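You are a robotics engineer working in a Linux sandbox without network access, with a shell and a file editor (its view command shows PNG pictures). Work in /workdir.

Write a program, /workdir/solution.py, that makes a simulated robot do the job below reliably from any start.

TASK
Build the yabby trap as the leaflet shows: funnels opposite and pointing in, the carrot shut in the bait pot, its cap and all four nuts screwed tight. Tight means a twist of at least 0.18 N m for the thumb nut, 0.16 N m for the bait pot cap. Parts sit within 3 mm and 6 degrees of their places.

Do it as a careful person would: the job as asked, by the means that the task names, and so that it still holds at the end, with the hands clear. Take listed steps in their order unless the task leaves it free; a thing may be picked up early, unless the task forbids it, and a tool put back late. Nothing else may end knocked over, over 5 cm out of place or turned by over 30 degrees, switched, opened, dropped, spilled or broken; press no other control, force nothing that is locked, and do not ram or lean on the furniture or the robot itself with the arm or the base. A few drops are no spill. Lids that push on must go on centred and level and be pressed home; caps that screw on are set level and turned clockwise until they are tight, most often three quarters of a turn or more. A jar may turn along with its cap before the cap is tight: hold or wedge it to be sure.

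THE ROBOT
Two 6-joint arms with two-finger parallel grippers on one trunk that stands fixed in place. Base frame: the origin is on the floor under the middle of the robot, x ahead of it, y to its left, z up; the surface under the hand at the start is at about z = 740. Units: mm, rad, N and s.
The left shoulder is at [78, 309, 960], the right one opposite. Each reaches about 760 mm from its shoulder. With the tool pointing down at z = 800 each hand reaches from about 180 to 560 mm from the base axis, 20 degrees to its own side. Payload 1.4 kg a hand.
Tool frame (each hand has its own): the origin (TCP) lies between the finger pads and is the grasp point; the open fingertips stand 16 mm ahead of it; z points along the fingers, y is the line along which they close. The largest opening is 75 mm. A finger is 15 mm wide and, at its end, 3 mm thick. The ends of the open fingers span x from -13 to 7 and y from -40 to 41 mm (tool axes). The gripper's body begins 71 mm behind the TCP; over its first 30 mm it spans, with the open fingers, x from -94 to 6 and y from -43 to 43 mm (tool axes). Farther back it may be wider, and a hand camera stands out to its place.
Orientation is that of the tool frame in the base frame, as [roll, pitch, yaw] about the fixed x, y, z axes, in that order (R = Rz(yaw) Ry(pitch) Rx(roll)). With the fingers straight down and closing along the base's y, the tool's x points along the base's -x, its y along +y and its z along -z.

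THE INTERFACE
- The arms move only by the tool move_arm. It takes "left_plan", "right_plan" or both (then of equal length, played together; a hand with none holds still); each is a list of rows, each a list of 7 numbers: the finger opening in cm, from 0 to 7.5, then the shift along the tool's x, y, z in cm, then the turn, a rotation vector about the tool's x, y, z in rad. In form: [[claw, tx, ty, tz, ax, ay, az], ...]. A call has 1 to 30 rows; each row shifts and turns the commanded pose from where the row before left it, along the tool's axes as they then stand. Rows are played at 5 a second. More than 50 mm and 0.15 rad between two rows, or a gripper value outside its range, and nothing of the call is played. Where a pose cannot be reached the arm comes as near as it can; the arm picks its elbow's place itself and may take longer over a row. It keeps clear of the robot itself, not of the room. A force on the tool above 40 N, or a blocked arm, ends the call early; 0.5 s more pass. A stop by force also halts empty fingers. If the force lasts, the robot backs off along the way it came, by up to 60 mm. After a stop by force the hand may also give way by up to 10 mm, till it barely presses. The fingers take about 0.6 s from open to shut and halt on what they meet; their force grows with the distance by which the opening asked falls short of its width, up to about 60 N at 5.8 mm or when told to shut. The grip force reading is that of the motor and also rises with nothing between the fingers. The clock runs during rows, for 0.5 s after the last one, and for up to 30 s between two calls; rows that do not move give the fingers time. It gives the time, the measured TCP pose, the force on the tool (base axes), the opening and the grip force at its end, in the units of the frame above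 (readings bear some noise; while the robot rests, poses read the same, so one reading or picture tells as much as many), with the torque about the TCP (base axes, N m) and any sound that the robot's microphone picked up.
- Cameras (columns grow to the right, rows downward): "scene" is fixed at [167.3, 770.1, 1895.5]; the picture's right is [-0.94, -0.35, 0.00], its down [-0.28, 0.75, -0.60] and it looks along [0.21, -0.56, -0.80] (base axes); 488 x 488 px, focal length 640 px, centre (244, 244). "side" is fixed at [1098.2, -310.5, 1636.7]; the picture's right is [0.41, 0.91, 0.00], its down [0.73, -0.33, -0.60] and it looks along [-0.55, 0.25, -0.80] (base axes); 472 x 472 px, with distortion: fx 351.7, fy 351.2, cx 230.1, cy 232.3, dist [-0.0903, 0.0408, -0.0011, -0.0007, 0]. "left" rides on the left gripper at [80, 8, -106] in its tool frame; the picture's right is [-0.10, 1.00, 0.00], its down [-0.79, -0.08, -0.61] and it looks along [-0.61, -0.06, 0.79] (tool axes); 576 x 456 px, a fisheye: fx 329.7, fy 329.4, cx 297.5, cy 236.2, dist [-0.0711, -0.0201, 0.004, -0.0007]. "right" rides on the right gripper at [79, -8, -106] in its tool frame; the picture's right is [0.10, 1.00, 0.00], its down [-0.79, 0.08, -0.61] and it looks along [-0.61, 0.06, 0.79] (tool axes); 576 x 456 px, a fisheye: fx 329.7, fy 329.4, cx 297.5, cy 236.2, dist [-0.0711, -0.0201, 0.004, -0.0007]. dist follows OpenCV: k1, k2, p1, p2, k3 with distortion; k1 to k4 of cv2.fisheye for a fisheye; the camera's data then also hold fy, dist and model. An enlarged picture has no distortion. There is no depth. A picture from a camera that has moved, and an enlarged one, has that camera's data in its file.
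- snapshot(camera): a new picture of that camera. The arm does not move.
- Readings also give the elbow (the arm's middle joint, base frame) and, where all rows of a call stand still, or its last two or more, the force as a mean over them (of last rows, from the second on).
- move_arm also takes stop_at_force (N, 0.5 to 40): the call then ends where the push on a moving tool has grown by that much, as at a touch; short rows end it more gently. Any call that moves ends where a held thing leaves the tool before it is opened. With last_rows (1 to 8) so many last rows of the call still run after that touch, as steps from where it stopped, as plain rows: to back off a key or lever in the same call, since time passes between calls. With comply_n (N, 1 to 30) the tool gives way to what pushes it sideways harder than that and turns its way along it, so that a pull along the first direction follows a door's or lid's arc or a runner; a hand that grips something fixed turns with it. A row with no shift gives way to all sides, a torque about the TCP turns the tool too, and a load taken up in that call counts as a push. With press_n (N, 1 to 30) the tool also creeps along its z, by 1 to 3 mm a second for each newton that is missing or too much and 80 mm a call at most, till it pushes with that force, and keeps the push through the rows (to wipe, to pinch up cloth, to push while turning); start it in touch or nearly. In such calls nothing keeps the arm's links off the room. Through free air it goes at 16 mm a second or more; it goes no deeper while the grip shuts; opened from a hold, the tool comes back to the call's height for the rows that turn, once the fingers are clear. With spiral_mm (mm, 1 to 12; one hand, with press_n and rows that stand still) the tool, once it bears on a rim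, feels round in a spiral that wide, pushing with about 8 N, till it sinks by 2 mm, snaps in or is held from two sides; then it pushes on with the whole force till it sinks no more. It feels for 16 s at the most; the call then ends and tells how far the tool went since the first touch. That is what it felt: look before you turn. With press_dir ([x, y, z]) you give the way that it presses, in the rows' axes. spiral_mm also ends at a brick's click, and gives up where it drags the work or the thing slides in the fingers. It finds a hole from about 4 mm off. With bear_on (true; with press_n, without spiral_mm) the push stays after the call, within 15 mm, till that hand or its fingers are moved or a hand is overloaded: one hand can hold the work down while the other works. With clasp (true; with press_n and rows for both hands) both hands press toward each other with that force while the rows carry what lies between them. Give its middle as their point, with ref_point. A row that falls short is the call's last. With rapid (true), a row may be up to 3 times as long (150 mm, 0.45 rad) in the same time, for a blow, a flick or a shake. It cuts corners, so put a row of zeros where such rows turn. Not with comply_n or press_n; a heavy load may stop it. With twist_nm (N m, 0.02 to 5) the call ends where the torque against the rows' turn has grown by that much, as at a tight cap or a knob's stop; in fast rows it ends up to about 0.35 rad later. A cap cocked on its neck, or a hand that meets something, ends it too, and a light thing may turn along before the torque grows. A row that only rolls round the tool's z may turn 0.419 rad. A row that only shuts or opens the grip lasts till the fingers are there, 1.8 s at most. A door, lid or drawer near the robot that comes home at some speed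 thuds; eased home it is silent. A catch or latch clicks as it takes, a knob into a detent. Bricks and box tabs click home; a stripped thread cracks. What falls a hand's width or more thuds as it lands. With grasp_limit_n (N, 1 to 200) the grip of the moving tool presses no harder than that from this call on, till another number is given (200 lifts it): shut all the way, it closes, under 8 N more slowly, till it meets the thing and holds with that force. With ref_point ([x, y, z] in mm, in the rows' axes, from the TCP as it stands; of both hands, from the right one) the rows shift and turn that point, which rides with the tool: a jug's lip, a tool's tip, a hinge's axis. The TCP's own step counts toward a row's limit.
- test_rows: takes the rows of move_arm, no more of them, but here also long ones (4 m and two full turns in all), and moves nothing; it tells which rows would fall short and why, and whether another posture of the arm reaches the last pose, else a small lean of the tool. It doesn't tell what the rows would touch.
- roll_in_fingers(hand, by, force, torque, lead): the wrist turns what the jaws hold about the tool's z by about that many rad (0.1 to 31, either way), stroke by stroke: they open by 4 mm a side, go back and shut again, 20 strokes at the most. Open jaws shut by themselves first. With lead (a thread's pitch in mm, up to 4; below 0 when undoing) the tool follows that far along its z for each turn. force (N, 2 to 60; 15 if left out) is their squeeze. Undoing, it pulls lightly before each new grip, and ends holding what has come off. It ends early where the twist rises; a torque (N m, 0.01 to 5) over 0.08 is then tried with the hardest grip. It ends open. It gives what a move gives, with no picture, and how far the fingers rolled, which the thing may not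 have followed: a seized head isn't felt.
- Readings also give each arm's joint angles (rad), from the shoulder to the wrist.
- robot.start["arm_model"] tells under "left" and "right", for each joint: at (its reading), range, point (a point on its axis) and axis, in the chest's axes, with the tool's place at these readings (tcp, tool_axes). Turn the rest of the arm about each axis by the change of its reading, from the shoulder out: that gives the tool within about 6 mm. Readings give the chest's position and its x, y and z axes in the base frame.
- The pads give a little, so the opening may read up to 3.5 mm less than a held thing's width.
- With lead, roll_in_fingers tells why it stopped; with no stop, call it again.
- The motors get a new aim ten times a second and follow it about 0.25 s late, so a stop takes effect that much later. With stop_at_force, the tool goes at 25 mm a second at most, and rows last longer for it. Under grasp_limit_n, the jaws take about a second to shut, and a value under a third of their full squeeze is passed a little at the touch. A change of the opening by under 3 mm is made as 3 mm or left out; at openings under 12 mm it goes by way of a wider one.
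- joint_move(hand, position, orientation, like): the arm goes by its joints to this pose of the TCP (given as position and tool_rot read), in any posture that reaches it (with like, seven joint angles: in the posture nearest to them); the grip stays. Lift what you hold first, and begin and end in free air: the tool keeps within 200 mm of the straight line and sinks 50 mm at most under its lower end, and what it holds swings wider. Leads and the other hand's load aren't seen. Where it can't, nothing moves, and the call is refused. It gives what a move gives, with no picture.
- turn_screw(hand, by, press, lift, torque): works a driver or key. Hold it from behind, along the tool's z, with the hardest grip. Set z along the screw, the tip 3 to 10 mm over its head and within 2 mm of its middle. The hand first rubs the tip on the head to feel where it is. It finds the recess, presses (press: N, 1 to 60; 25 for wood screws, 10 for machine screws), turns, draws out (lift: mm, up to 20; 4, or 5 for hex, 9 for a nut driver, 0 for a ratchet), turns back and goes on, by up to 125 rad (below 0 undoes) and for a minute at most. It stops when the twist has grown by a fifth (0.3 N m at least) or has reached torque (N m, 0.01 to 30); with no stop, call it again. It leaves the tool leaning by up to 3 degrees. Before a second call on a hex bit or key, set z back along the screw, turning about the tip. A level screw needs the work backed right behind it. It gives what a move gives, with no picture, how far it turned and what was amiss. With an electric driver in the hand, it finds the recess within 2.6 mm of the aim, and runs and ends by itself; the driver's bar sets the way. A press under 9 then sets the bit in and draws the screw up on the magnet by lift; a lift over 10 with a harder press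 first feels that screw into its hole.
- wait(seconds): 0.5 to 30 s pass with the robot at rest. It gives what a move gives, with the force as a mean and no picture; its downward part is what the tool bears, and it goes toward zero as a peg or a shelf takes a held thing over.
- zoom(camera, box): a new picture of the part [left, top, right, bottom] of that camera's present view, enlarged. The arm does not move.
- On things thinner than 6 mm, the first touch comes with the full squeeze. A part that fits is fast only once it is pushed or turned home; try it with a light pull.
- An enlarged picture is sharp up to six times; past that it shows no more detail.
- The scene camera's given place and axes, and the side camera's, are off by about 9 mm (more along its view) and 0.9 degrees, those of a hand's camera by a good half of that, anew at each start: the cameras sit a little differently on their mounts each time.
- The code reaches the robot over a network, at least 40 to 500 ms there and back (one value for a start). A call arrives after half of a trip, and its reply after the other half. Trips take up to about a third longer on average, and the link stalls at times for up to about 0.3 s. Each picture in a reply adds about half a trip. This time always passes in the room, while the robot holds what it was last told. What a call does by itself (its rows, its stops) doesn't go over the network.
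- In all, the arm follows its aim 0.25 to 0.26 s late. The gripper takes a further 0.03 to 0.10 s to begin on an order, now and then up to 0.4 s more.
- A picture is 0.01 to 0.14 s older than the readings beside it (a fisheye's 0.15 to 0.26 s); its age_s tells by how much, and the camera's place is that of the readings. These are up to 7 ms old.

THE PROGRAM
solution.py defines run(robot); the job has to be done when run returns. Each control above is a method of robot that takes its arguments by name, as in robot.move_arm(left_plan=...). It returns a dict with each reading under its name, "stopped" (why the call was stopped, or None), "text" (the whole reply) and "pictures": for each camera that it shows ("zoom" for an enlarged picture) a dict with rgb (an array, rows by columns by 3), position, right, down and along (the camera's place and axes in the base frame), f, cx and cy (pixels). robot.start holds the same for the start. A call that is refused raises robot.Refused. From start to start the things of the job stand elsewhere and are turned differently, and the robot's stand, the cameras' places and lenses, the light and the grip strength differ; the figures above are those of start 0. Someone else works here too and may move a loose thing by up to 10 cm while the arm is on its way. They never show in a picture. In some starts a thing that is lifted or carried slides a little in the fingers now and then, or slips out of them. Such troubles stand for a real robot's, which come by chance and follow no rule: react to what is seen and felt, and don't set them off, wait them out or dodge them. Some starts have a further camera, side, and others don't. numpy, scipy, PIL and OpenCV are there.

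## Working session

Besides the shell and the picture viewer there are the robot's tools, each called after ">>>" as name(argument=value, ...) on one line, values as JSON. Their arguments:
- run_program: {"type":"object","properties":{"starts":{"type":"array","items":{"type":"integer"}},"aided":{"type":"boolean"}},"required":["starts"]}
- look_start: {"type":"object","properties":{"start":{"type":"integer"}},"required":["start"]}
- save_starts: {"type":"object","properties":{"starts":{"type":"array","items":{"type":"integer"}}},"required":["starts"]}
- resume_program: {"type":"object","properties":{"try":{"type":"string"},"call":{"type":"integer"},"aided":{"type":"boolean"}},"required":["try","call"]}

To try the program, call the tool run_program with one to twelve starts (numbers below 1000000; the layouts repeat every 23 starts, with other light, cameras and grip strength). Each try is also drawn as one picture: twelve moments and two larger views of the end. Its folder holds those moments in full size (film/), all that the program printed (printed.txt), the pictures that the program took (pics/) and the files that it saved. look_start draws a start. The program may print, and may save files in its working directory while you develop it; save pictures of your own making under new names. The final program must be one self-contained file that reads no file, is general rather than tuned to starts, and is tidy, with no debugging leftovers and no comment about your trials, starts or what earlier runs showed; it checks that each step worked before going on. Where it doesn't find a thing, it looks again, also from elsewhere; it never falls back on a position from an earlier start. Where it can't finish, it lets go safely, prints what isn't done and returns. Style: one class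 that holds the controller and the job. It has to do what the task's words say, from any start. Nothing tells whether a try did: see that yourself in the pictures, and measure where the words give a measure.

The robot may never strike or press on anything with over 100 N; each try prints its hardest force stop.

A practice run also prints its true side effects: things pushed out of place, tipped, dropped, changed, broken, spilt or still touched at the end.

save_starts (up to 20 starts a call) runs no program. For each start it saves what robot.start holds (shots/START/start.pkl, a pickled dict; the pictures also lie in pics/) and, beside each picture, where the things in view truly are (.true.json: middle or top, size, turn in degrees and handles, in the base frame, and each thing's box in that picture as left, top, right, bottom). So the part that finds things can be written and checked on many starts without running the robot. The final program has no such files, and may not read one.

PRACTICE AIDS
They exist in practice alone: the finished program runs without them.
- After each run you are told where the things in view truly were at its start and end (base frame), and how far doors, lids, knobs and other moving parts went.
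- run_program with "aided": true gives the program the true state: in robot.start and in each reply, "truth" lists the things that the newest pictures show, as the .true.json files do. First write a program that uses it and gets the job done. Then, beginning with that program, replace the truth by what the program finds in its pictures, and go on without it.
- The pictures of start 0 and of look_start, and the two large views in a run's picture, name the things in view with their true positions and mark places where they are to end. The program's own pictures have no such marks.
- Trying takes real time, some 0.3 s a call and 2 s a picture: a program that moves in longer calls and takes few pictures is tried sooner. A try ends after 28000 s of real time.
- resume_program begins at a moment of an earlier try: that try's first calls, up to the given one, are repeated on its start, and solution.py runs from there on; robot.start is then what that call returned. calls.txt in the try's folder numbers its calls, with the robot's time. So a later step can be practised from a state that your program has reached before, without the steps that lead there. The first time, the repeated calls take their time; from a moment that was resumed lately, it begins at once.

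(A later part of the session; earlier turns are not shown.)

```bash
cd /workdir; cat src/a_geometry.py
```

```text
"""Builds the yabby trap with two soft arms and the cameras on their hands.

One Kalman filter holds the errors of both arms, the mounts of the cameras and the place of
every part; it is fed by fitting edge models of the parts to pictures.  The base is drawn into
the reach of both arms.  Each part is then picked, measured in the hand, felt into its seat and
checked in a picture.  Lengths are in mm, angles in rad, forces in N.
"""
import itertools
import math
from types import SimpleNamespace

import cv2
import numpy as np
from scipy.optimize import linear_sum_assignment
from scipy.sparse.csgraph import dijkstra

PI = math.pi
TABLE = 740.0


# ------------------------------------------------------------------ rigid motions

def spin(axis, angle):
    """Pose(s) turned about the x (0), y (1) or z (2) axis."""
    angle = np.asarray(angle, float)
    pose = np.tile(np.eye(4), angle.shape + (1, 1))
    i, j = (axis + 1) % 3, (axis + 2) % 3
    pose[..., i, i] = pose[..., j, j] = np.cos(angle)
    pose[..., j, i] = np.sin(angle)
    pose[..., i, j] = -np.sin(angle)
    return pose


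def shift(x=0.0, y=0.0, z=0.0):
    """Pose(s) shifted along the axes."""
    x, y, z = np.broadcast_arrays(x, y, z)
    pose = np.tile(np.eye(4), x.shape + (1, 1))
    pose[..., 0, 3], pose[..., 1, 3], pose[..., 2, 3] = x, y, z
    return pose


def inverse(pose):
    return np.linalg.inv(pose)


def motion(vector):
    """The pose of a rotation vector and a shift."""
    pose = shift(*vector[3:])
    pose[:3, :3] = cv2.Rodrigues(np.array(vector[:3], float))[0]
    return pose


def twist(pose):
    """The rotation vector and the shift of a pose."""
    turn = pose[:3, :3]
    axis = np.array([turn[2, 1] - turn[1, 2], turn[0, 2] - turn[2, 0], turn[1, 0] - turn[0, 1]]) / 2
    sine = np.linalg.norm(axis)
    angle = math.atan2(sine, (np.trace(turn) - 1) / 2)
    axis = axis * angle / max(sine, 1e-12) if angle < 3 else cv2.Rodrigues(turn)[0].ravel()
    return np.r_[axis, pose[:3, 3]]


def adjoint(pose):
    """Carries a twist from a body's own axes into those that its pose is given in."""
    turn = pose[:3, :3]
    return np.block([[turn, np.zeros((3, 3))], [np.cross(pose[:3, 3], turn.T).T, turn]])


def carry(pose, points):
    """Points given in a body's axes, in the axes that its pose(s) is given in."""
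    return np.asarray(points, float) @ np.swapaxes(pose[..., :3, :3], -1, -2) + pose[..., None, :3, 3]


def heading(pose):
    return math.atan2(pose[1, 0], pose[0, 0])


def wrap(angle, period=2 * PI):
    return (angle + period / 2) % period - period / 2


def length(vectors):
    return np.sqrt((np.asarray(vectors) ** 2).sum(-1))


def on_table(x, y, yaw=0.0):
    return shift(x, y, TABLE) @ spin(2, yaw)


def between(start, goal, steps, braking=1):
    """Poses on the straight way to a goal; with a braking over 1 they close up toward it."""
    turn, way = twist(inverse(start) @ goal)[:3], goal[:3, 3] - start[:3, 3]
    return np.array([shift(*(way * part)) @ start @ motion(np.r_[turn * part, 0, 0, 0])
                     for part in 1 - np.linspace(1, 0, steps + 1)[1:] ** braking])


# ------------------------------------------------------------------ the arms

SIDE = {"left": 1, "right": -1}
OTHER = {"left": "right", "right": "left"}
DOWN = spin(1, PI)
UPPER_ARM, FOREARM, FOREARM_BEND = 264.0, math.hypot(245, 60), math.atan2(60, 245)
FLANGE_TO_TOOL = np.array([44.0, 0.0, 166.3])
LOWEST = np.array([-2.583, -1.536, FOREARM_BEND + 0.15, -1.536, 0.035, -2.059])
HIGHEST = np.array([3.019, 2.059, 3.054, 1.536, 3.107, 2.059])
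STIFFNESS = np.array([80.0, 80.0, 80.0, 10.0, 10.0, 10.0]) * 1000
FRICTION_LAG = np.array([5.0, 10.5, 5.0, 5.0, 6.0, 5.5]) / 1000
LEVERS = np.array([450, 450, 350, 220, 170, 110])
PLAY = 0.0011
# Typical values and spreads of a joint's offset, play, flex by torque, and backlash by way and by load.
JOINT_ERRORS = np.array([[0] * 6, [0] * 6, [0, 0.7, 1, 6, 3, 0], [-2.3, -0.5, -0.3, 0, -0.7, -0.4],
                         [0, 0, 0, 1, 0.7, 0]]) / 1000
JOINT_SPREADS = np.array([[16] * 6, [PLAY * 1000] * 6, [0.01, 0.7, 1, 4, 4, 0.01], [1.2] + [0.5] * 5,
                          [0.01, 0.01, 0.01, 1, 1, 0.01]]) / 1000
LINK_WEIGHTS = ((1, (0, 0, 130), 15.0), (2, (-50, 0, 120), 10.0), (3, (0, 0, 40), 4.5),
                (4, (0, 0, 20), 4.0), (5, (0, 0, 70), 7.5))


def links(hand, joints):
    """Poses of the six links and of the tool."""
    side, q = SIDE[hand], np.moveaxis(np.asarray(joints, float), -1, 0)
    steps = (shift(60, 300 * side, 960) @ spin(2, -side * q[0]), shift(20) @ spin(1, q[1]),
             shift(z=UPPER_ARM) @ spin(1, q[2]), shift(-60, 0, 245) @ spin(1, q[3]),
             shift(z=74) @ spin(0, side * (PI / 2 - q[4])), spin(2, -side * q[5]), shift(*FLANGE_TO_TOOL))
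    return list(itertools.accumulate(steps, np.matmul))


def solve(hand, tool):
    """Joint angles for tool pose(s), and how far they stay inside their limits."""
    side, turn = SIDE[hand], tool[..., :3, :3]
    wrist = tool[..., :3, 3] - turn @ FLANGE_TO_TOOL - [60, 300 * side, 960]
    bearing = np.arctan2(wrist[..., 1], wrist[..., 0])
    local = spin(2, -bearing)[..., :3, :3] @ turn
    pitch = wrap(np.arctan2(local[..., 0, 2], local[..., 2, 2]) - 2.5) + 2.5
    lean = -np.arcsin(np.clip(local[..., 1, 2], -1, 1))
    rest = (spin(0, -lean) @ spin(1, -pitch))[..., :3, :3] @ local
    roll = np.arctan2(rest[..., 1, 0], rest[..., 0, 0])
    out = length(wrist[..., :2]) - 20 - 74 * np.sin(pitch)
    up = wrist[..., 2] - 74 * np.cos(pitch)
    cosine = (out ** 2 + up ** 2 - UPPER_ARM ** 2 - FOREARM ** 2) / (2 * UPPER_ARM * FOREARM)
    bend = np.arccos(np.clip(cosine, -1, 1))
    shoulder = np.arctan2(out, up) - np.arctan2(FOREARM * np.sin(bend), UPPER_ARM + FOREARM * np.cos(bend))
    elbow = bend + FOREARM_BEND
    joints = np.stack([-side * bearing, shoulder, elbow, pitch - shoulder - elbow,
                       PI / 2 - side * lean, -side * roll], -1)
    return joints, np.minimum(joints - LOWEST, HIGHEST - joints).min(-1)


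def out_from(hand, pose):
    """How far pose(s) lie from the upright axis of a shoulder."""
    return length(pose[..., :2, 3] - [60, 300 * SIDE[hand]])


def joint_twists(hand, frames):
    """Column by column, the twist that each joint gives to the tool, in the room's axes."""
    side = SIDE[hand]
    axes = np.stack([sign * frame[..., :3, k] for frame, k, sign in
                     zip(frames, (2, 1, 1, 1, 0, 2), (-side, 1, 1, 1, -side, -side))], -1)
    points = np.stack([frame[..., :3, 3] for frame in frames[:6]], -1)
    return np.concatenate([axes, np.cross(points, axes, axis=-2)], -2)


def point_rates(twists, point):
    """How a point moves with each of the twists (3 rows)."""
    return np.cross(twists[..., :3, :], point[..., None], axis=-2) + twists[..., 3:, :]


def own_weight(hand, frames):
    """The torque of the arm's weight on each joint, in N m."""
    twists, torque = joint_twists(hand, frames), 0.0
    for link, centre, weight in LINK_WEIGHTS:
        rising = point_rates(twists, carry(frames[link], [centre])[..., 0, :])[..., 2, :]
        torque = torque - weight * rising * (np.arange(6) <= link)
    return torque / 1000


def chain(start, end, radius, spacing=None):
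    """Balls (x, y, z, radius) along a line."""
    count = int(length(np.subtract(end, start)) / (spacing or radius)) + 2
    return np.c_[np.linspace(start, end, count), np.full(count, radius)]


FINGER_Z = np.array([14.9, 5.0, -12.0, -25.0, -40.0, -52.0, -62.0])
FINGER_THICKNESS = np.array([1.75, 3.44, 6.34, 11.63, 17.79, 22.43, 22.71])


def finger_balls():
    """Balls that fill the finger on the tool's +y side when the hand is shut."""
    rows = [[(x, 0.4, 14.8, 1.2) for x in (-5, 6.8)]]
    for z, radius, back in ((12.5, 2.2, -8), (8, 2.5, -13), (3, 2.9, -18), (-3, 3.3, -24), (-10, 4, -31),
                            (-18, 5.5, -40), (-28, 8, -53), (-40, 11, -76), (-54, 13, -104)):
        rows.append(chain((8 - radius, radius - 0.6, z), (back + radius, radius - 0.6, z), radius, 2.4 * radius))
    return np.vstack(rows)


FINGER = finger_balls()
PALM = np.vstack([chain((x, -38, -86), (x, 38, -86), 17, 26) for x in (-10, -33, -56, -79)]
                 + [chain((-44, 0, -115), (-44, 0, -190), 34)])
CAMERA = np.vstack([chain((x, 0, z), (x, 16, z), 8, 17) for x, z in ((88, -108), (95, -117), (86, -124))]
                   + [chain((76, 8, -120), (-10, 0, -133), 8, 16)])
ARM = ((1, chain((0, 0, 150), (0, 0, 264), 48)), (2, chain((-45, 0, 0), (-60, 0, 245), 46)),
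       (3, np.array([[-45.0, 0, 74, 42], [0, 0, 74, 40]])))


def hand_balls(hand, gap):
    """Balls that fill a hand, in the tool's axes; the camera's come last."""
    finger = FINGER + [0, gap / 2, 0, 0]
    return np.vstack([finger, finger * [1, -1, 1, 1], PALM, CAMERA * [1, SIDE[hand], 1, 1]])


def rough_hand_balls(hand, gap):
    """A few large balls that hold a hand."""
    return np.array([[0, 0, 4, gap / 2 + 14], [-15, 0, -25, gap / 2 + 24], [-25, 0, -72, gap / 2 + 38],
                     [-75, 0, -72, gap / 2 + 38], [-44, 0, -140, 42], [-44, 0, -190, 40],
                     [88, 8 * SIDE[hand], -116, 22], [50, 0, -125, 20], [15, 0, -130, 20]])


def carry_balls(pose, balls):
    centres = carry(pose, balls[..., :3])
    return np.concatenate([centres, np.broadcast_to(balls[..., 3:], centres.shape[:-1] + (1,))], -1)


def arm_balls(hand, joints, tool_balls):
    frames = links(hand, joints)
    return np.concatenate([carry_balls(frames[link], balls) for link, balls in ARM + ((6, tool_balls),)], -2)


# ------------------------------------------------------------------ shapes of the parts

SLABS = np.array([[1, 0, 0], [0, 1, 0], [0, 0, 1], [0.7071, 0.7071, 0], [0.7071, -0.7071, 0]])
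ROD_SPAN, ROD_TOP, POST_HEIGHT, WALL_LENGTH, WALL_HEIGHT = 112.0, 142.0, 112.0, 210.0, 105.0
POT_TOP, SOCKET_FLOOR, RIM_THICKNESS, GRIP_HEIGHT = 46.2, 10.0, 6.5, 36.0
POST_TOP = SOCKET_FLOOR + POST_HEIGHT
QUARTERS = spin(2, np.arange(4) * PI / 2)
CORNERS = QUARTERS @ shift(ROD_SPAN, ROD_SPAN)
SLOTS = QUARTERS @ shift(0, -ROD_SPAN, 16)
RACK_SLOTS = shift(0, np.array([-79.0, -25.0, 29.0, 83.0]), 8) @ spin(0, 0.04)


def block(low, high, pose=np.eye(4)):
    """A solid: its pose, and its half widths across the five SLABS."""
    half = np.subtract(high, low) / 2
    return pose @ shift(*np.add(low, half)), np.r_[half, [(half[0] + half[1]) * 0.7071] * 2]


def drum(radius, bottom, top, pose=np.eye(4)):
    return pose @ shift(z=(bottom + top) / 2), np.array([radius, radius, (top - bottom) / 2, radius, radius])


def circle(radius, count=24):
    angles = np.arange(count) * 2 * PI / count
    return np.c_[np.cos(angles), np.sin(angles)] * radius * (1 + (PI / count) ** 2 / 3)


def rectangle(half_x, half_y=None):
    return np.array([[1, 1], [-1, 1], [-1, -1], [1, -1]]) * [half_x, half_y or half_x]


def prism(outline, bottom, top, pose=np.eye(4), creases="", parts="tbv"):
    """Edges of a prism whose outline has the material on its left.

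    An edge is five rows: its two ends, the normals of its two faces, and whether it also shows
    between two lit faces.  The letters name the top, the bottom and the upright edges.
    """
    edges, count = [], len(outline)
    along = np.roll(outline, -1, 0) - outline
    normals = np.c_[along[:, 1], -along[:, 0], np.zeros(count)] / length(along)[:, None]
    for i in range(count):
        here, there = outline[i], outline[(i + 1) % count]
        for part, start, end, face in (("t", (*here, top), (*there, top), (0, 0, 1)),
                                       ("b", (*here, bottom), (*there, bottom), (0, 0, -1)),
                                       ("v", (*here, bottom), (*here, top), normals[i - 1])):
            hollow = part == "v" and np.cross(normals[i - 1], normals[i])[2] < 0
            if part in parts and not hollow:
                edges.append([*carry(pose, [start, end]), pose[:3, :3] @ normals[i], pose[:3, :3] @ face,
                              [part in creases] * 3])
    return edges


def shape(edges, solids, colour=None, weight=0.0, leading=((0, 0, 0),)):
    """The model of a part: edges to see it by, solids and balls that fill it, and the points that enter first."""
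    balls = []
    for pose, half in solids:
        radius = min(max(half[:3].min(), 7.0), 14.0)
        axes = [np.linspace(-span, span, int(span / radius + 1.9)) for span in np.maximum(half[:3] - radius, 0)]
        centres = carry(pose, list(itertools.product(*axes)))
        balls.append(np.c_[centres, np.full(len(centres), radius)])
    return SimpleNamespace(edges=np.array(edges, float), solids=solids, colour=colour, weight=weight,
                           leading=np.array(leading, float),
                           balls=np.vstack(balls) if balls else np.zeros((0, 4)))


def joined(whole, part, pose):
    """A shape with another one added at a pose."""
    edges = part.edges.copy()
    edges[:, :2], edges[:, 2:4] = carry(pose, edges[:, :2]), edges[:, 2:4] @ pose[:3, :3].T
    solids = whole.solids + [(pose @ solid, half) for solid, half in part.solids]
    return shape(np.vstack([whole.edges, edges]), solids)


def base_shape():
    edges = (prism(rectangle(127), 0, 16, creases="t") + prism(rectangle(100)[::-1], 6, 16, creases="t", parts="t")
             + prism(circle(21.6), 22, POT_TOP, parts="tv")
             + prism(circle(17.6)[::-1], 6, POT_TOP, creases="t", parts="t"))
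    solids = [drum(21.6, 0, POT_TOP), block((-100, -100, 0), (100, 100, 6))]
    for quarter, corner in zip(QUARTERS, CORNERS):
        edges += prism(circle(3, 12), 22, ROD_TOP - 1, corner, parts="v")
        edges += prism(circle(2, 8), 0, ROD_TOP, corner, creases="t", parts="t")
        solids += [block((100, -127, 0), (127, 127, 16), quarter), drum(3, 16, ROD_TOP, corner)]
    return shape(edges, solids)


def post_shape():
    face = [(11, -2.5, 0), (6, -2.5, 0), (6, 2.5, 0), (11, 2.5, 0), (11, 11, 0)]
    outline = carry(QUARTERS, face).reshape(-1, 3)[:, :2]
    edges = (prism(outline, 0, POST_HEIGHT, creases="tb")
             + prism(rectangle(3.5)[::-1], 0, POST_HEIGHT, creases="tb", parts="tb"))
    return shape(edges, [block((-11, -11, 0), (11, 11, POST_HEIGHT))], weight=1.0)


def wall_shape(funnel):
    solids = [block((-WALL_LENGTH / 2, -2, 0), (WALL_LENGTH / 2, 2, WALL_HEIGHT))]
    if funnel:
        solids.append(drum(35, 0, 20, shift(z=WALL_HEIGHT / 2) @ spin(0, -PI / 2)))
    return shape(prism(rectangle(WALL_LENGTH / 2, 1.75), 0, WALL_HEIGHT), solids, "green", 0.5,
                 [(end * WALL_LENGTH / 2, 0, 0) for end in (-1, 1)])


def rack_shape():
    """The rack, which is seen by the four walls that stand in it."""
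    edges = [edge for slot in RACK_SLOTS for edge in prism(rectangle(WALL_LENGTH / 2, 1.75), 0, WALL_HEIGHT, slot)]
    solids = [block((-85, -102, 0), (85, 106, 8))] + [block((x, -95, 8), (x + 20, 99, 28)) for x in (-82, 62)]
    return shape(edges, solids, "green")


def rim_shape():
    along_x = shift(z=GRIP_HEIGHT) @ spin(1, PI / 2)
    edges = prism(rectangle(125), 0, RIM_THICKNESS) + prism(rectangle(99)[::-1], 0, RIM_THICKNESS)
    solids = [drum(13, -28, 28, along_x), drum(3, -108, 108, along_x)]
    for quarter in QUARTERS:
        solids.append(block((99, -125, 0), (125, 125, RIM_THICKNESS), quarter))
    solids += [drum(4, RIM_THICKNESS, GRIP_HEIGHT, shift(x)) for x in (-109, 109)]
    return shape(edges, solids, None, 2.0, CORNERS[:, :3, 3])


def leaflet_shape():
    """A board of the size A3 that leans back on its foot."""
    lean = spin(1, PI / 6)
    return shape(prism(rectangle(1, 210), 0, 297, lean),
                 [block((-1, -210, 0), (3, 210, 297), lean), block((0, -210, 0), (190, 210, 1))])


def lathe(profile, pose=np.eye(4), count=36):
    """Outline edges of a convex body turned from (radius, height) pairs that rise."""
    profile = np.array([(0, profile[0][1]), *profile, (0, profile[-1][1])], float)
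    slope = np.diff(profile, axis=0)
    normals = np.c_[slope[:, 1], np.zeros(len(slope)), -slope[:, 0]] / length(slope)[:, None]
    corners = np.c_[profile[:, 0] * (1 + (PI / count) ** 2 / 3), np.zeros(len(profile)), profile[:, 1]]
    edges, none = [], np.zeros(3)
    for k in range(count):
        before, here, middle, there = pose @ spin(2, (k + np.array([-0.5, 0, 0.5, 1])) * 2 * PI / count)
        points, faces = carry(here, corners), normals @ middle[:3, :3].T
        for i in range(1, len(profile) - 1):
            edges.append([points[i], carry(there, corners)[i], faces[i - 1], faces[i], none])
            if i < len(profile) - 2:
                edges.append([points[i], points[i + 1], before[:3, :3] @ normals[i], faces[i], none])
    return edges


def round_shape(profile, colour, weight):
    radius, height = np.max(profile, 0)
    return shape(lathe(profile), [drum(radius, 0, height)], colour, weight)


def fingers_shape(gap):
    """The outlines of the two fingers as the hand's own camera sees them."""
    edges = []
    for side in (-1, 1):
        outer = np.c_[7.87 + (16 - FINGER_Z) * 0.011, gap / 2 + FINGER_THICKNESS, FINGER_Z]
        inner = np.array([[-50, gap / 2 + 1.94, -33.2], [-5.36, gap / 2 - 0.81, 14.9], [7.87, gap / 2 - 0.81, 14.9]])
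        for line, outward in ((outer, side), (inner, -side)):
            line = line * [1, side, 1]
            edges += [[start, end, (-1, outward * 0.01, 1), (1, 0, -1), (1, 1, 1)] for start, end in zip(line, line[1:])]
    return shape(edges, [])


SHAPES = {"base": base_shape(), "post": post_shape(), "mesh wall": wall_shape(False),
          "funnel wall": wall_shape(True), "rack": rack_shape(), "rim": rim_shape(), "leaflet": leaflet_shape(),
          "fingers": fingers_shape(75),
          "nut": round_shape(((13.1, 2.4), (13.1, 12.4)), "brass", 0.4),
          "cap": round_shape(((25.9, 0), (25.9, 22.7), (24.2, 24.4)), "orange", 0.2),
          "carrot": round_shape(((13.0, 0), (14.6, 9.4), (14.5, 47.5), (13.6, 48.6)), "orange", 0.3)}
KIT = {"base": 1, "rack": 1, "leaflet": 1, "rim": 1, "cap": 1, "carrot": 1, "nut": 4, "post": 4,
       "mesh wall": 2, "funnel wall": 2}
ROUND = ("nut", "cap", "carrot")
# Radius and half height of the parts that can topple, and the tilts from which they fall back upright.
TOPPLING = {"nut": (13.1, 6.2, (0, 0.35, 0.7)), "cap": (25.9, 12.2, (0, 0.35, 0.6)),
            "carrot": (14.5, 24.3, (0, 0.17)), "post": (11.0, POST_HEIGHT / 2, (0,))}
TRUNK = (block((-70, -440, 770), (160, 440, 862)), drum(45, 860, 1900),
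         drum(62, 860, 990, shift(60, 300)), drum(62, 860, 990, shift(60, -300)))
SQUARE = block((-127, -127, 0), (127, 127, ROD_TOP))
LAYER = block((-200, -900, TABLE), (1000, 900, TABLE + ROD_TOP))


def tilted(kind, tilt):
    """The pose of a part that touches the table at a tilt, with its middle over the origin."""
    radius, middle, _ = TOPPLING.get(kind, (0, 0, ()))
    return shift(z=radius * abs(math.sin(tilt)) + middle * abs(math.cos(tilt))) @ spin(1, tilt) @ shift(z=-middle)


def room_between(solids, balls, far=45.0):
    """The least room, up to a far limit, between the solids and the balls (last two axes)."""
    flat = balls.reshape(-1, 4)
    room = np.full(len(flat), far)
    for pose, half in solids:
        extent = np.abs(pose[:3, :3]) @ half[:3] + far
        near = np.flatnonzero(flat[:, 2] - flat[:, 3] < pose[2, 3] + extent[2])
        for axis in (1, 0):
            near = near[np.abs(flat[near, axis] - pose[axis, 3]) - flat[near, 3] < extent[axis]]
        if len(near):
            beyond = np.abs((flat[near, :3] - pose[:3, 3]) @ (pose[:3, :3] @ SLABS.T)) - half
            distance = np.maximum(length(np.maximum(beyond[:, :3], 0)), beyond.max(1))
            room[near] = np.minimum(room[near], distance - flat[near, 3])
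    return room.reshape(balls.shape[:-1]).min(-1)


def room_to_balls(others, balls):
    """The least room between two sets of balls; the second may have further leading axes."""
    square = ((balls[..., :3] ** 2).sum(-1)[..., None] - 2 * balls[..., :3] @ others[:, :3].T
              + (others[:, :3] ** 2).sum(-1))
    return (np.sqrt(np.maximum(square, 0)) - others[:, 3] - balls[..., 3:]).min((-1, -2))


def hidden(points, solids, balls):
    """Which points (camera axes) lie behind the solids or the balls."""
    distance = length(points)
    rays = points / distance[:, None]
    depth = rays @ balls[:, :3].T
    aside = length(balls[:, :3]) ** 2 - depth ** 2
    covered = ((aside < balls[:, 3] ** 2) & (depth > 0) & (depth < distance[:, None] + balls[:, 3] / 2)).any(1)
    for pose, half in solids:
        normals = pose[:3, :3] @ SLABS.T
        inner = half - 0.4
        if half[3] == half[0]:
            inner = inner * [0.92, 0.92, 1, 0.92, 0.92]
        rate, middle = rays @ normals + 1e-9, pose[:3, 3] @ normals
        first, second = (middle - inner) / rate, (middle + inner) / rate
        enter, leave = np.minimum(first, second).max(1), np.maximum(first, second).min(1)
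        covered |= (enter < leave) & (leave > 0) & (enter < distance)
    return covered


# ------------------------------------------------------------------ how the parts are held and where they go

PAD = np.array([[1.0, 0.0, 9.0]])
BACK_OFF = 60.0
UPRIGHT_REACH = 438.0
SLIDE = (0.01, 0.03, 0.01, 1.0, 0.1, 2.0)  # sigmas of a part's creep in the fingers
NUDGE = (0, 0, 0.002, 0.5, 0.5, 0)  # sigmas of the base's creep on the table
STRAY = (0.001, 0.001, 0.002, 0.4, 0.4, 0.15)  # sigmas of what the filter may miss about a standing part
RACKED = (0.04, 0.002, 0.006, 2, 1.5, 0.7)  # sigmas of a wall's place in its slot of the rack
TIGHT = 380.0  # the twist in N mm that a nut or the cap has to stand
ALL_ROUND, BOTH_WAYS = np.arange(24) * PI / 12, (0, PI)
TILTS = np.radians([0, 10, 20, 30, 37, 44, 50])
WALL_PINCH = WALL_HEIGHT - 9


def grasps(points, yaws, tilts, best_tilt=None, leans=(0.0,)):
    """Tool poses in a part's axes that put the pads on one of the points (x, z, cost), and their costs."""
    rows = np.array([(*point, yaw, tilt, lean) for point in points for yaw in yaws for tilt in tilts for lean in leans])
    x, z, cost, yaw, tilt, lean = rows.T
    poses = spin(2, yaw) @ shift(x, 0, z) @ spin(0, lean) @ spin(1, -tilt) @ DOWN @ shift(*-PAD[0])
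    return poses, cost + 2 * lean ** 2 + (0 if best_tilt is None else 2 * (tilt - best_tilt) ** 2)


def hold(grasp_set, width, opening, lift, squeeze=200, clear_of=()):
    """A way to hold a part: the grasps, the fingers' gap on it and before it, and how far it is first lifted."""
    poses, costs = grasp_set
    hands = np.vstack([hand_balls(hand, opening) for hand in SIDE])
    room = np.min([room_between(clear_of, carry_balls(poses @ shift(z=-back), hands)) for back in (0, 30, 60)], 0)
    return SimpleNamespace(grasps=poses[room > 6], costs=(costs + 3 / room)[room > 6], width=width, opening=opening,
                           lift=lift, squeeze=squeeze)


def seats(places, height, yaws, contact, sinks=0.0):
    """Place by place, the poses on the base at which a part is let go.

    With them go the height at which it first touches and how far it sinks afterwards.
    """
    poses = (places @ shift(z=height))[:, None] @ spin(2, np.array(yaws, float))
    return SimpleNamespace(places=poses, contact=contact, rise=contact + 25 - poses[0, 0, 2, 3], sinks=sinks)


WALL_HOLD = hold(grasps([(x, WALL_PINCH, abs(x) / 80) for x in (0, -25, 25, -50, -70)], BOTH_WAYS, TILTS[:6], 0.35),
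                 3, 26, 45)
HOLDS = {"nut": hold(grasps([(0, 10, 0), (0, 12.2, 0.3)], ALL_ROUND, TILTS, 0), 24, 48, 35),
         "cap": hold(grasps([(0, 17, 0)], ALL_ROUND, TILTS, 0), 51, 75, 35),
         "upright cap": hold(grasps([(0, 17, 0)], ALL_ROUND, [0], 0), 51, 75, 35),
         "carrot": hold(grasps([(0, 45, 0)], ALL_ROUND, TILTS, 0), 28, 54, 35, 20),
         "post": hold(grasps([(0, 80, 0), (0, 95, 0.2), (0, 105, 0.5)], ALL_ROUND[::6], np.r_[TILTS, 0.98, 1.08], 0.45),
                      22, 48, 30),
         "mesh wall": WALL_HOLD, "funnel wall": WALL_HOLD,
         "give wall": hold(grasps([(-70, WALL_PINCH, 0)], BOTH_WAYS, TILTS[4:5], 0), 3, 26, 45),
         "take wall": hold(grasps([(-50, WALL_PINCH, 0)], BOTH_WAYS, TILTS[5:6], 0), 3, 30, 0),
         "rim": hold(grasps([(x, GRIP_HEIGHT, abs(x) / 60) for x in (0, -10)], BOTH_WAYS, TILTS[:6], 0.2,
                            np.radians(np.arange(-50, 51, 10))), 25, 48, 30),
         "wire": hold(grasps([(x, GRIP_HEIGHT - 1, 0) for x in (-60, -80)], BOTH_WAYS, TILTS, 0.5), 5, 34, 0),
         "base": hold(grasps([(0, 36, 0)], ALL_ROUND, TILTS, 0.5), 43, 75, 0, clear_of=SHAPES["base"].solids[1:])}
ANY_TILT = np.radians(np.arange(-177.5, 180, 5))
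RIGHTING = {kind: hold(grasps([(0, z, 0) for z in heights], BOTH_WAYS, ANY_TILT), HOLDS[kind].width,
                       HOLDS[kind].opening, 35, HOLDS[kind].squeeze)
            for kind, heights in (("nut", (3, 7.4, 10)), ("cap", (8, 17)), ("carrot", (35,)), ("post", (80,)))}
MIDDLE = np.eye(4)[None]
# In the leaflet's order.  The rim's handle runs along the funnel walls.
SEATS = {"carrot": seats(MIDDLE, 20, ALL_ROUND, POT_TOP), "cap": seats(MIDDLE, 45.2, ALL_ROUND, POT_TOP, 7.2),
         "post": seats(CORNERS, SOCKET_FLOOR, ALL_ROUND[::6], ROD_TOP),
         "mesh wall": seats(SLOTS[1::2], 0, BOTH_WAYS, POST_TOP), "funnel wall": seats(SLOTS[::2], 0, [0], POST_TOP),
         "rim": seats(MIDDLE, POST_TOP, BOTH_WAYS, ROD_TOP), "nut": seats(CORNERS, 135.5, ALL_ROUND, ROD_TOP, 5.5)}
THREADS = {"nut": SimpleNamespace(pitch=1.0, grasp=grasps([(0, 11.5, 0)], [0], [0], 0)[0][0]),
           "cap": SimpleNamespace(pitch=4.0, grasp=grasps([(0, 17, 0)], [0], [0], 0)[0][0])}
```

```bash
cd /workdir; cat src/b_vision.py
```

```text
# ------------------------------------------------------------------ pictures

OPEN_VIEW = SimpleNamespace(solids=[], balls=np.zeros((0, 4)))


def camera_pose(picture):
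    pose = shift(*picture["position"])
    left, _, right = np.linalg.svd(np.array([picture["right"], picture["down"], picture["along"]]).T)
    pose[:3, :3] = left @ right
    return pose


def project(picture, points):
    """Pixels (column, row) of points given in the camera's axes."""
    aside = length(points[..., :2]) + 1e-9
    angle = np.arctan2(aside, points[..., 2])
    terms = picture.get("dist")
    if picture.get("model") == "fisheye":
        angle = np.minimum(angle, 1.5)
        radius = angle * np.polyval([*terms[::-1], 1], angle ** 2)
    else:
        radius = np.tan(np.minimum(angle, 1.45))
        if terms is not None:
            square = np.minimum(radius ** 2, 1.2)
            radius = radius * (1 + terms[0] * square + terms[1] * square ** 2)
    focal = [picture["f"], picture.get("fy", picture["f"])]
    return points[..., :2] * (radius / aside)[..., None] * focal + [picture["cx"] - 0.5, picture["cy"] - 0.5]


def in_picture(picture, points, border=3):
    rows, columns = picture["rgb"].shape[:2]
    pixels = project(picture, points)
    inside = (pixels > border).all(-1) & (pixels < [columns - 1 - border, rows - 1 - border]).all(-1)
    return inside & (points[..., 2] > 0.48 * length(points))


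def ramp(values, low, high):
    return np.clip((values - low) / (high - low), 0, 1)


def likeness(rgb, colour):
    """From 0 to 1, how much each pixel is green, orange or brass."""
    red, green, blue = np.moveaxis(rgb.astype(np.float32) + 6, -1, 0)
    if colour == "green":
        return ramp((green - red) / (green + red), -0.04, 0.22)
    if colour == "orange":
        return ramp((red - green) / (red + green), 0.08, 0.32)
    return ramp((green - blue) / (green + blue), 0.14, 0.42)


def features(picture, colour):
    """The channels in which a part's edges are sought."""
    cache = picture.setdefault("features", {})
    if colour not in cache:
        rgb = picture["rgb"].astype(np.float32)
        if colour:
            cache[colour] = (likeness(rgb, colour) * 100)[..., None]
        else:
            red, green, blue = np.moveaxis(rgb, -1, 0)
            cache[colour] = np.dstack([rgb.mean(2), red - blue, green - (red + blue) / 2])
    return cache[colour]


def edge_points(picture, model, pose, scenery, spacing=7.0):
    """Points on the edges of a part (own axes) that show at this pose (camera axes).

    Returned with the edges' directions and a direction that leads out of the part.
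    """
    eye = inverse(pose)[:3, 3]
    start, end, first, second, crease = np.moveaxis(model.edges, 1, 0)
    sight = eye - (start + end) / 2
    lit_first, lit_second = (first * sight).sum(1) > 0, (second * sight).sum(1) > 0
    shown = (lit_first != lit_second) | (lit_first & (crease[:, 0] > 0))
    start, end, outward = start[shown], end[shown], (first + second)[shown]
    span = length(np.diff(project(picture, carry(pose, np.stack([start, end], 1))), axis=1))[:, 0]
    total = np.r_[0, np.cumsum(np.minimum(span, 2500) / min(spacing, span.sum() / 14 + 0.1))]
    marks = np.arange(0.5, total[-1], 1.0)
    edge = np.searchsorted(total, marks) - 1
    part = (marks - total[edge]) / np.diff(total)[edge]
    along = (end - start)[edge]
    points = start[edge] + along * part[:, None]
    keep = in_picture(picture, carry(pose, points), 5)
    solids = scenery.solids + [(pose @ solid, half) for solid, half in model.solids]
    keep[keep] = ~hidden(carry(pose, points[keep]), solids, scenery.balls)
    return points[keep], (along / length(along)[:, None])[keep], outward[edge][keep]


def edge_pixels(picture, pose, edges):
    """For edge points: pixels, outward normals, rates by a twist of the part, and pixels per mm."""
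    points, along, outward = edges
    pixels = project(picture, carry(pose, points))
    by_point = np.stack([project(picture, carry(pose, points + step)) - pixels for step in np.eye(3) * 0.01], -1) * 100
    tangent = np.einsum("nij,nj->ni", by_point, along)
    normals = tangent[:, ::-1] * [1, -1] / (length(tangent)[:, None] + 1e-9)
    normals *= np.where(np.einsum("ni,nij,nj->n", normals, by_point, outward) < 0, -1, 1)[:, None]
    rates = np.concatenate([np.cross(points[:, None], by_point), by_point], -1)
    return pixels, normals, rates, length(np.einsum("ni,nij->nj", normals, by_point))


def edge_strength(change):
    """From the change of the channels along an outward normal (last axis)."""
    return np.maximum(-change[..., 0], 0) if change.shape[-1] == 1 else length(change)


def nearest_edges(channels, pixels, normals, reach):
    """How far along its normal each point has a likely edge, and that edge's clearness."""
    steps = np.arange(-reach - 2, reach + 3)
    grid = (pixels[:, None, None] + steps[:, None, None] * normals[:, None, None]
            + np.arange(-2, 3)[:, None] * (normals[:, ::-1] * [1, -1])[:, None, None]).astype(np.float32)
    grid = grid.reshape(len(pixels), -1, 2)
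    values = cv2.remap(channels, grid[..., 0], grid[..., 1], cv2.INTER_LINEAR, borderMode=cv2.BORDER_REPLICATE)
    values = values.reshape(len(pixels), len(steps), 5, -1).mean(2)
    strength = edge_strength(values[:, 2:] - values[:, :-2]) / 2
    before, middle, after = strength[:, :-2], strength[:, 1:-1], strength[:, 2:]
    merit = ((middle >= before) & (middle > after) & (middle > 2.5)) * np.minimum(middle, 25) ** 0.7
    merit = merit * np.exp(-2 * (steps[2:-2] / reach) ** 2)
    best = np.arange(len(pixels)), merit.argmax(1)
    bend = np.minimum(before[best] - 2 * middle[best] + after[best], -1e-6)
    offset = best[1] - reach + np.clip((before[best] - after[best]) / bend / 2, -0.5, 0.5)
    return offset, (merit[best] > 0) * np.minimum(middle[best] / 10, 1)


def likely_twists(channels, pixels, normals, rates, spread, count):
    """Searches the spread of a part's pose; gives the best twists and the search's grain in pixels."""
    root = np.linalg.cholesky(spread)
    across = np.einsum("ni,nij->nj", normals, rates) @ root
    sizes = np.linalg.svd(across, compute_uv=False) / math.sqrt(len(pixels))
    grain = 1.5
    while np.prod(np.maximum(1, 3 * sizes / grain)) > 5000:
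        grain *= 1.2
    if sizes[0] < 1.0:
        return [np.zeros(6)], grain
    small = cv2.GaussianBlur(channels, (0, 0), max(0.3 * grain, 0.7))
    small = cv2.resize(small, None, fx=1.4 / grain, fy=1.4 / grain, interpolation=cv2.INTER_AREA)
    small = small.reshape(small.shape[:2] + (-1,))
    down, right = np.gradient(small, axis=(0, 1))
    angles = np.arange(16) * PI / 8
    maps = []
    for angle in angles:
        facing = edge_strength(right * math.cos(angle) + down * math.sin(angle))
        sideways = length(down * math.cos(angle) - right * math.sin(angle))
        clear = np.maximum(facing - sideways, 0)
        maps.append(np.pad(cv2.GaussianBlur(clear / (clear + 8), (0, 0), 0.8), 1))
    maps = np.array(maps)
    chosen = np.arange(len(pixels))[::len(pixels) // 120 + 1]
    bins = np.round(np.arctan2(normals[chosen, 1], normals[chosen, 0]) * 8 / PI).astype(int) % 16
    moves = (rates[chosen] @ root * 1.4 / grain).reshape(-1, 6).T.astype(np.float32)
    origin = ((pixels[chosen] + 0.5) * 1.4 / grain + 1).astype(np.float32)

    def merit(draws):
        cells = (origin + (draws.astype(np.float32) @ moves).reshape(len(draws), -1, 2)).astype(np.int32)
        found = maps[bins, cells[..., 1].clip(0, maps.shape[1] - 1), cells[..., 0].clip(0, maps.shape[2] - 1)]
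        return found.mean(1) * np.exp(-0.008 * (draws ** 2).sum(1))

    axes = np.linalg.svd(across, full_matrices=False)[2]
    random = np.random.default_rng(0)
    widths = 1.4 * (sizes > 0.3 * grain)
    draws = random.normal(size=(int(np.prod(np.maximum(1, 3 * sizes / grain)) * 4) + 200, 6)) * widths @ axes
    scores, best = merit(draws), []
    while len(best) < count and scores.max() > 0.6 * (best[0][1] if best else 0):
        top = draws[scores.argmax()]
        near = top + random.normal(size=(150, 6)) * np.minimum(widths, 0.5 * grain / (sizes + 1e-9)) @ axes
        near = np.vstack([top, near])
        best.append((near[merit(near).argmax()], scores.max()))
        scores[length((draws - top) @ axes.T * sizes) < 2.5 * grain] = -1
    return [root @ draw for draw, _ in best], grain


def refine(picture, model, expected, spread, pose, scenery, grain):
    """Draws a pose onto the picture's edges; the part may look a little stouter or leaner than its model."""
    channels, prior = features(picture, model.colour), np.linalg.inv(spread)
    reaches = [int(reach) for reach in grain * 2.5 * 0.62 ** np.arange(8) if reach > 4] + [4, 3, 3]
    stout = 0.0
    for round_, reach in enumerate(reaches):
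        if round_ in (0, len(reaches) - 3):
            edges = edge_points(picture, model, pose, scenery)
            if len(edges[0]) < 8:
                return None
        pixels, normals, rates, scale = edge_pixels(picture, pose, edges)
        swell = np.hypot(0.55 if model.colour else 0.25, 0.18 * scale)
        offset, clearness = nearest_edges(channels, pixels + normals * (swell * stout)[:, None], normals, reach)
        across = np.einsum("ni,nij->nj", normals, rates)
        noise = np.hypot(max(0.18 * reach, 0.5), 0.12 * scale)
        away, miss, offset = twist(inverse(expected) @ pose), offset / noise, offset + swell * stout
        for soft in (3.0, 1.5, 1.5):
            weight = clearness / noise ** 2 / (1 + (miss / soft) ** 2) ** 2 * min(1, (60 / len(miss)) ** 0.5)
            share = weight * swell / (weight @ swell ** 2 + 1)
            weighted = weight[:, None] * (across - np.outer(swell, share @ across))
            information, pull = weighted.T @ across, weighted.T @ offset
            step = np.linalg.solve(information + prior, pull - prior @ away)
            stout = share @ (offset - across @ step)
            miss = (offset - across @ step - swell * stout) / noise
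        seen = pose @ motion(np.linalg.solve(information + prior * 1e-3, pull + prior @ step * 1e-3))
        pose = pose @ motion(step)
    agrees = clearness * np.exp(-miss ** 2 / 4)
    away = twist(inverse(expected) @ pose)
    return SimpleNamespace(pose=pose, seen=seen, information=information, match=agrees.mean(), points=len(agrees),
                           surprise=math.sqrt(away @ prior @ away + stout ** 2), pixels=pixels, agrees=agrees, stout=stout)


def fit_edges(picture, model, expected, spread, scenery):
    """The pose (camera axes) near the expected one at which a part's edges best match the picture."""
    edges = edge_points(picture, model, expected, scenery)
    if len(edges[0]) < 8:
        return None
    pixels, normals, rates, _ = edge_pixels(picture, expected, edges)
    twists, grain = likely_twists(features(picture, model.colour), pixels, normals, rates, spread, 4)
    fits = [refine(picture, model, expected, spread, expected @ motion(guess), scenery, grain) for guess in twists]
    return max(filter(None, fits), default=None,
               key=lambda fit: fit.match * min(1, fit.points / len(pixels)) ** 0.5 - 0.006 * fit.surprise ** 2)


# ------------------------------------------------------------------ first sight of things

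CELL = 3.0
CELLS = np.moveaxis(np.mgrid[-150:1000:CELL, -850:850:CELL, 0:1][..., 0], 0, -1).astype(np.float32)


def mark(colour, height, width, least, yaws=(0,), doubt=4.0):
    """What shows a part in a top view, the least match that proves it, the yaws to try and the doubt in mm."""
    step = yaws[1] - yaws[0] if len(yaws) > 1 else 2e-4
    return SimpleNamespace(colour=colour, height=height, width=width, least=least, yaws=yaws, doubt=doubt,
                           sigmas=[1e-4, 1e-4, step / 2, 300, 300, 0.05])


MARKS = {"base": mark("orange", 28, 43, 0.55, np.arange(-2.5, 3) * PI / 12, 6),
         "rack": mark("green", 62, 230, 0.4, np.arange(-2, 3) * 0.2, 18),
         "rim": mark("brass", GRIP_HEIGHT, 26, 0.55, np.arange(-1, 2) * 0.2, 7),
         "cap": mark("orange", 12, 52, 0.65), "carrot": mark("orange", 24, 29, 0.65), "nut": mark("brass", 7, 26, 0.6),
         "post": mark(None, POST_HEIGHT, 22, 0.68, np.arange(3) * PI / 6)}


def disc(diameter):
    return cv2.getStructuringElement(cv2.MORPH_ELLIPSE, (int(diameter / CELL) // 2 * 2 + 1,) * 2)


def sample(picture, channels, points):
    """The values of a picture's channels at points (camera axes)."""
    pixels = project(picture, points).astype(np.float32)
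    return cv2.remap(np.ascontiguousarray(channels), pixels[..., 0], pixels[..., 1], cv2.INTER_LINEAR)


def top_view(picture, eye, height):
    """A picture laid out on a level plane over the table, and which of the CELLS it shows."""
    points = carry(inverse(eye) @ shift(z=TABLE + height), CELLS)
    return sample(picture, picture["rgb"], points), in_picture(picture, points)


def post_tops(picture, eye):
    """Pale spots that have an upright shaft under them, the likeliest first."""
    rgb, seen = top_view(picture, eye, POST_HEIGHT)
    red, _, blue = np.moveaxis(rgb.astype(np.float32) + 6, -1, 0)
    pale = cv2.morphologyEx(cv2.GaussianBlur((blue - red) / (blue + red), (0, 0), 1.2), cv2.MORPH_TOPHAT, disc(39))
    bright = cv2.GaussianBlur(blue, (0, 0), 1.5)
    pale = cv2.GaussianBlur(pale, (0, 0), 1.5) * ramp(bright / cv2.blur(blue, (15, 15)), 0.8, 1.05)
    pale *= ramp(bright, 50, 90) * cv2.erode(seen.astype(np.uint8), disc(15))
    peaks = (pale == cv2.dilate(pale, disc(24))) & (pale > 0.008)
    if not peaks.any():
        return []
    tops = CELLS[peaks] + [0, 0, TABLE + POST_HEIGHT]
    across = np.cross(tops - eye[:3, 3], [0, 0, 1])
    rows = tops[:, None] + (across / length(across)[:, None])[:, None] * np.arange(-18, 19, 1.5)[:, None]
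    shafts = np.hstack([rows - [0, 0, down] for down in range(20, 105, 6)])
    shade = sample(picture, picture["rgb"].mean(2).astype(np.float32), carry(inverse(eye), shafts))
    stripes = np.diff(np.log(shade + 10).reshape(len(tops), -1, rows.shape[1]))
    usual = np.median(stripes, 1)
    merit = np.minimum(pale[peaks], 0.06) ** 0.5 * usual.std(1) / (np.abs(stripes - usual[:, None]).mean((1, 2)) + 0.03)
    return [(*tops[k, :2], 0.0) for k in np.argsort(-merit) if merit[k] > 0.18]


def guesses(picture, eye, kind, known, slack):
    """Places and yaws at which a picture suggests a part, beside some known solids; the likeliest first."""
    if kind == "post":
        return post_tops(picture, eye)
    sign, found = MARKS[kind], []
    rgb, seen = top_view(picture, eye, sign.height)
    orange = seen & (likeness(rgb, "orange") > 0.6)
    mask = seen & (likeness(rgb, sign.colour) > 0.5) & (orange == (sign.colour == "orange"))
    rays = carry(inverse(eye) @ shift(z=TABLE + sign.height), CELLS[mask])
    mask[mask] = ~hidden(2 * rays, [(inverse(eye) @ pose, half + 3) for pose, half in known], OPEN_VIEW.balls)
    mask = cv2.morphologyEx(mask.astype(np.uint8), cv2.MORPH_OPEN, np.ones((2, 2)), anchor=(0, 0))
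    mask = cv2.morphologyEx(mask, cv2.MORPH_CLOSE, disc(sign.width / 3.5))
    for contour in cv2.findContours(mask, cv2.RETR_EXTERNAL, cv2.CHAIN_APPROX_NONE)[0]:
        rim = CELLS[contour[:, 0, 1], contour[:, 0, 0], :2]
        middle, sides, angle = cv2.minAreaRect(rim)
        misfit = abs(min(sides) + CELL - sign.width) / sign.width
        if misfit > slack:
            continue
        yaw = 0.0
        if kind == "rim":
            yaw, misfit = math.radians(angle + 90 * (sides[1] > sides[0])), abs(max(sides) - 56)
        elif kind == "rack":
            funnels = orange & (cv2.fillConvexPoly(np.zeros_like(mask), cv2.convexHull(contour), 1) > 0)
            if not funnels.any():
                continue
            x, y = CELLS[funnels].mean(0)[:2] - middle
            yaw = math.atan2(-x, y)
        found.append((misfit, (*middle, yaw)))
    return [guess for _, guess in sorted(found)]


def hull_of(cells):
    hull = cv2.convexHull(cv2.findNonZero(cells.astype(np.uint8)))
    return cv2.fillConvexPoly(np.zeros(cells.shape, np.uint8), hull, 1) > 0


def cell_of(points):
    """The index of the cells under points."""
    index = np.round((points[..., :2] - CELLS[0, 0, :2]) / CELL).astype(int).clip(0, np.array(CELLS.shape[:2]) - 1)
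    return index[..., 0], index[..., 1]


def bare_table(picture, eye, inside):
    """The cells in which a picture shows the same plain surface as inside a patch of the table."""
    rgb, seen = top_view(picture, eye, 0)
    if (seen & inside).sum() < 2000:
        return np.zeros(seen.shape, bool)
    logs = np.log(rgb.astype(np.float32) + 6)
    tint = cv2.blur(logs[..., :2] - logs[..., 1:], (3, 3))
    step = cv2.morphologyEx(cv2.medianBlur(logs[..., 1], 3), cv2.MORPH_GRADIENT, disc(15))
    plain = (length(tint - np.median(tint[seen & inside], 0)) < 0.06) & (step < np.median(step[seen & inside]) + 0.07)
    labels = cv2.connectedComponents(cv2.morphologyEx((plain & seen).astype(np.uint8), cv2.MORPH_OPEN, disc(24)))[1]
    return np.isin(labels, labels[inside]) & (labels > 0)


def table_depth(views, things):
    """For each cell, how far it lies inside the table's working area; from (picture, eye) pairs and the things' places.

    The area ends at the table's edge; behind the things, where the leaflet stands, only what shows bare counts.
    """
    inside = np.zeros(CELLS.shape[:2], bool)
    inside[cell_of(things)] = True
    inside = hull_of(inside)
    bare = np.sum([bare_table(*view, inside) for view in views], 0) >= 2
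    near = np.min([length(CELLS[..., :2] - [60, 300 * side]) for side in SIDE.values()], 0) < 430
    table = (hull_of(inside | bare) & (hull_of(inside | near) | bare)).astype(np.uint8)
    return (cv2.distanceTransform(table, cv2.DIST_L2, 5) - cv2.distanceTransform(1 - table, cv2.DIST_L2, 5)) * CELL
```

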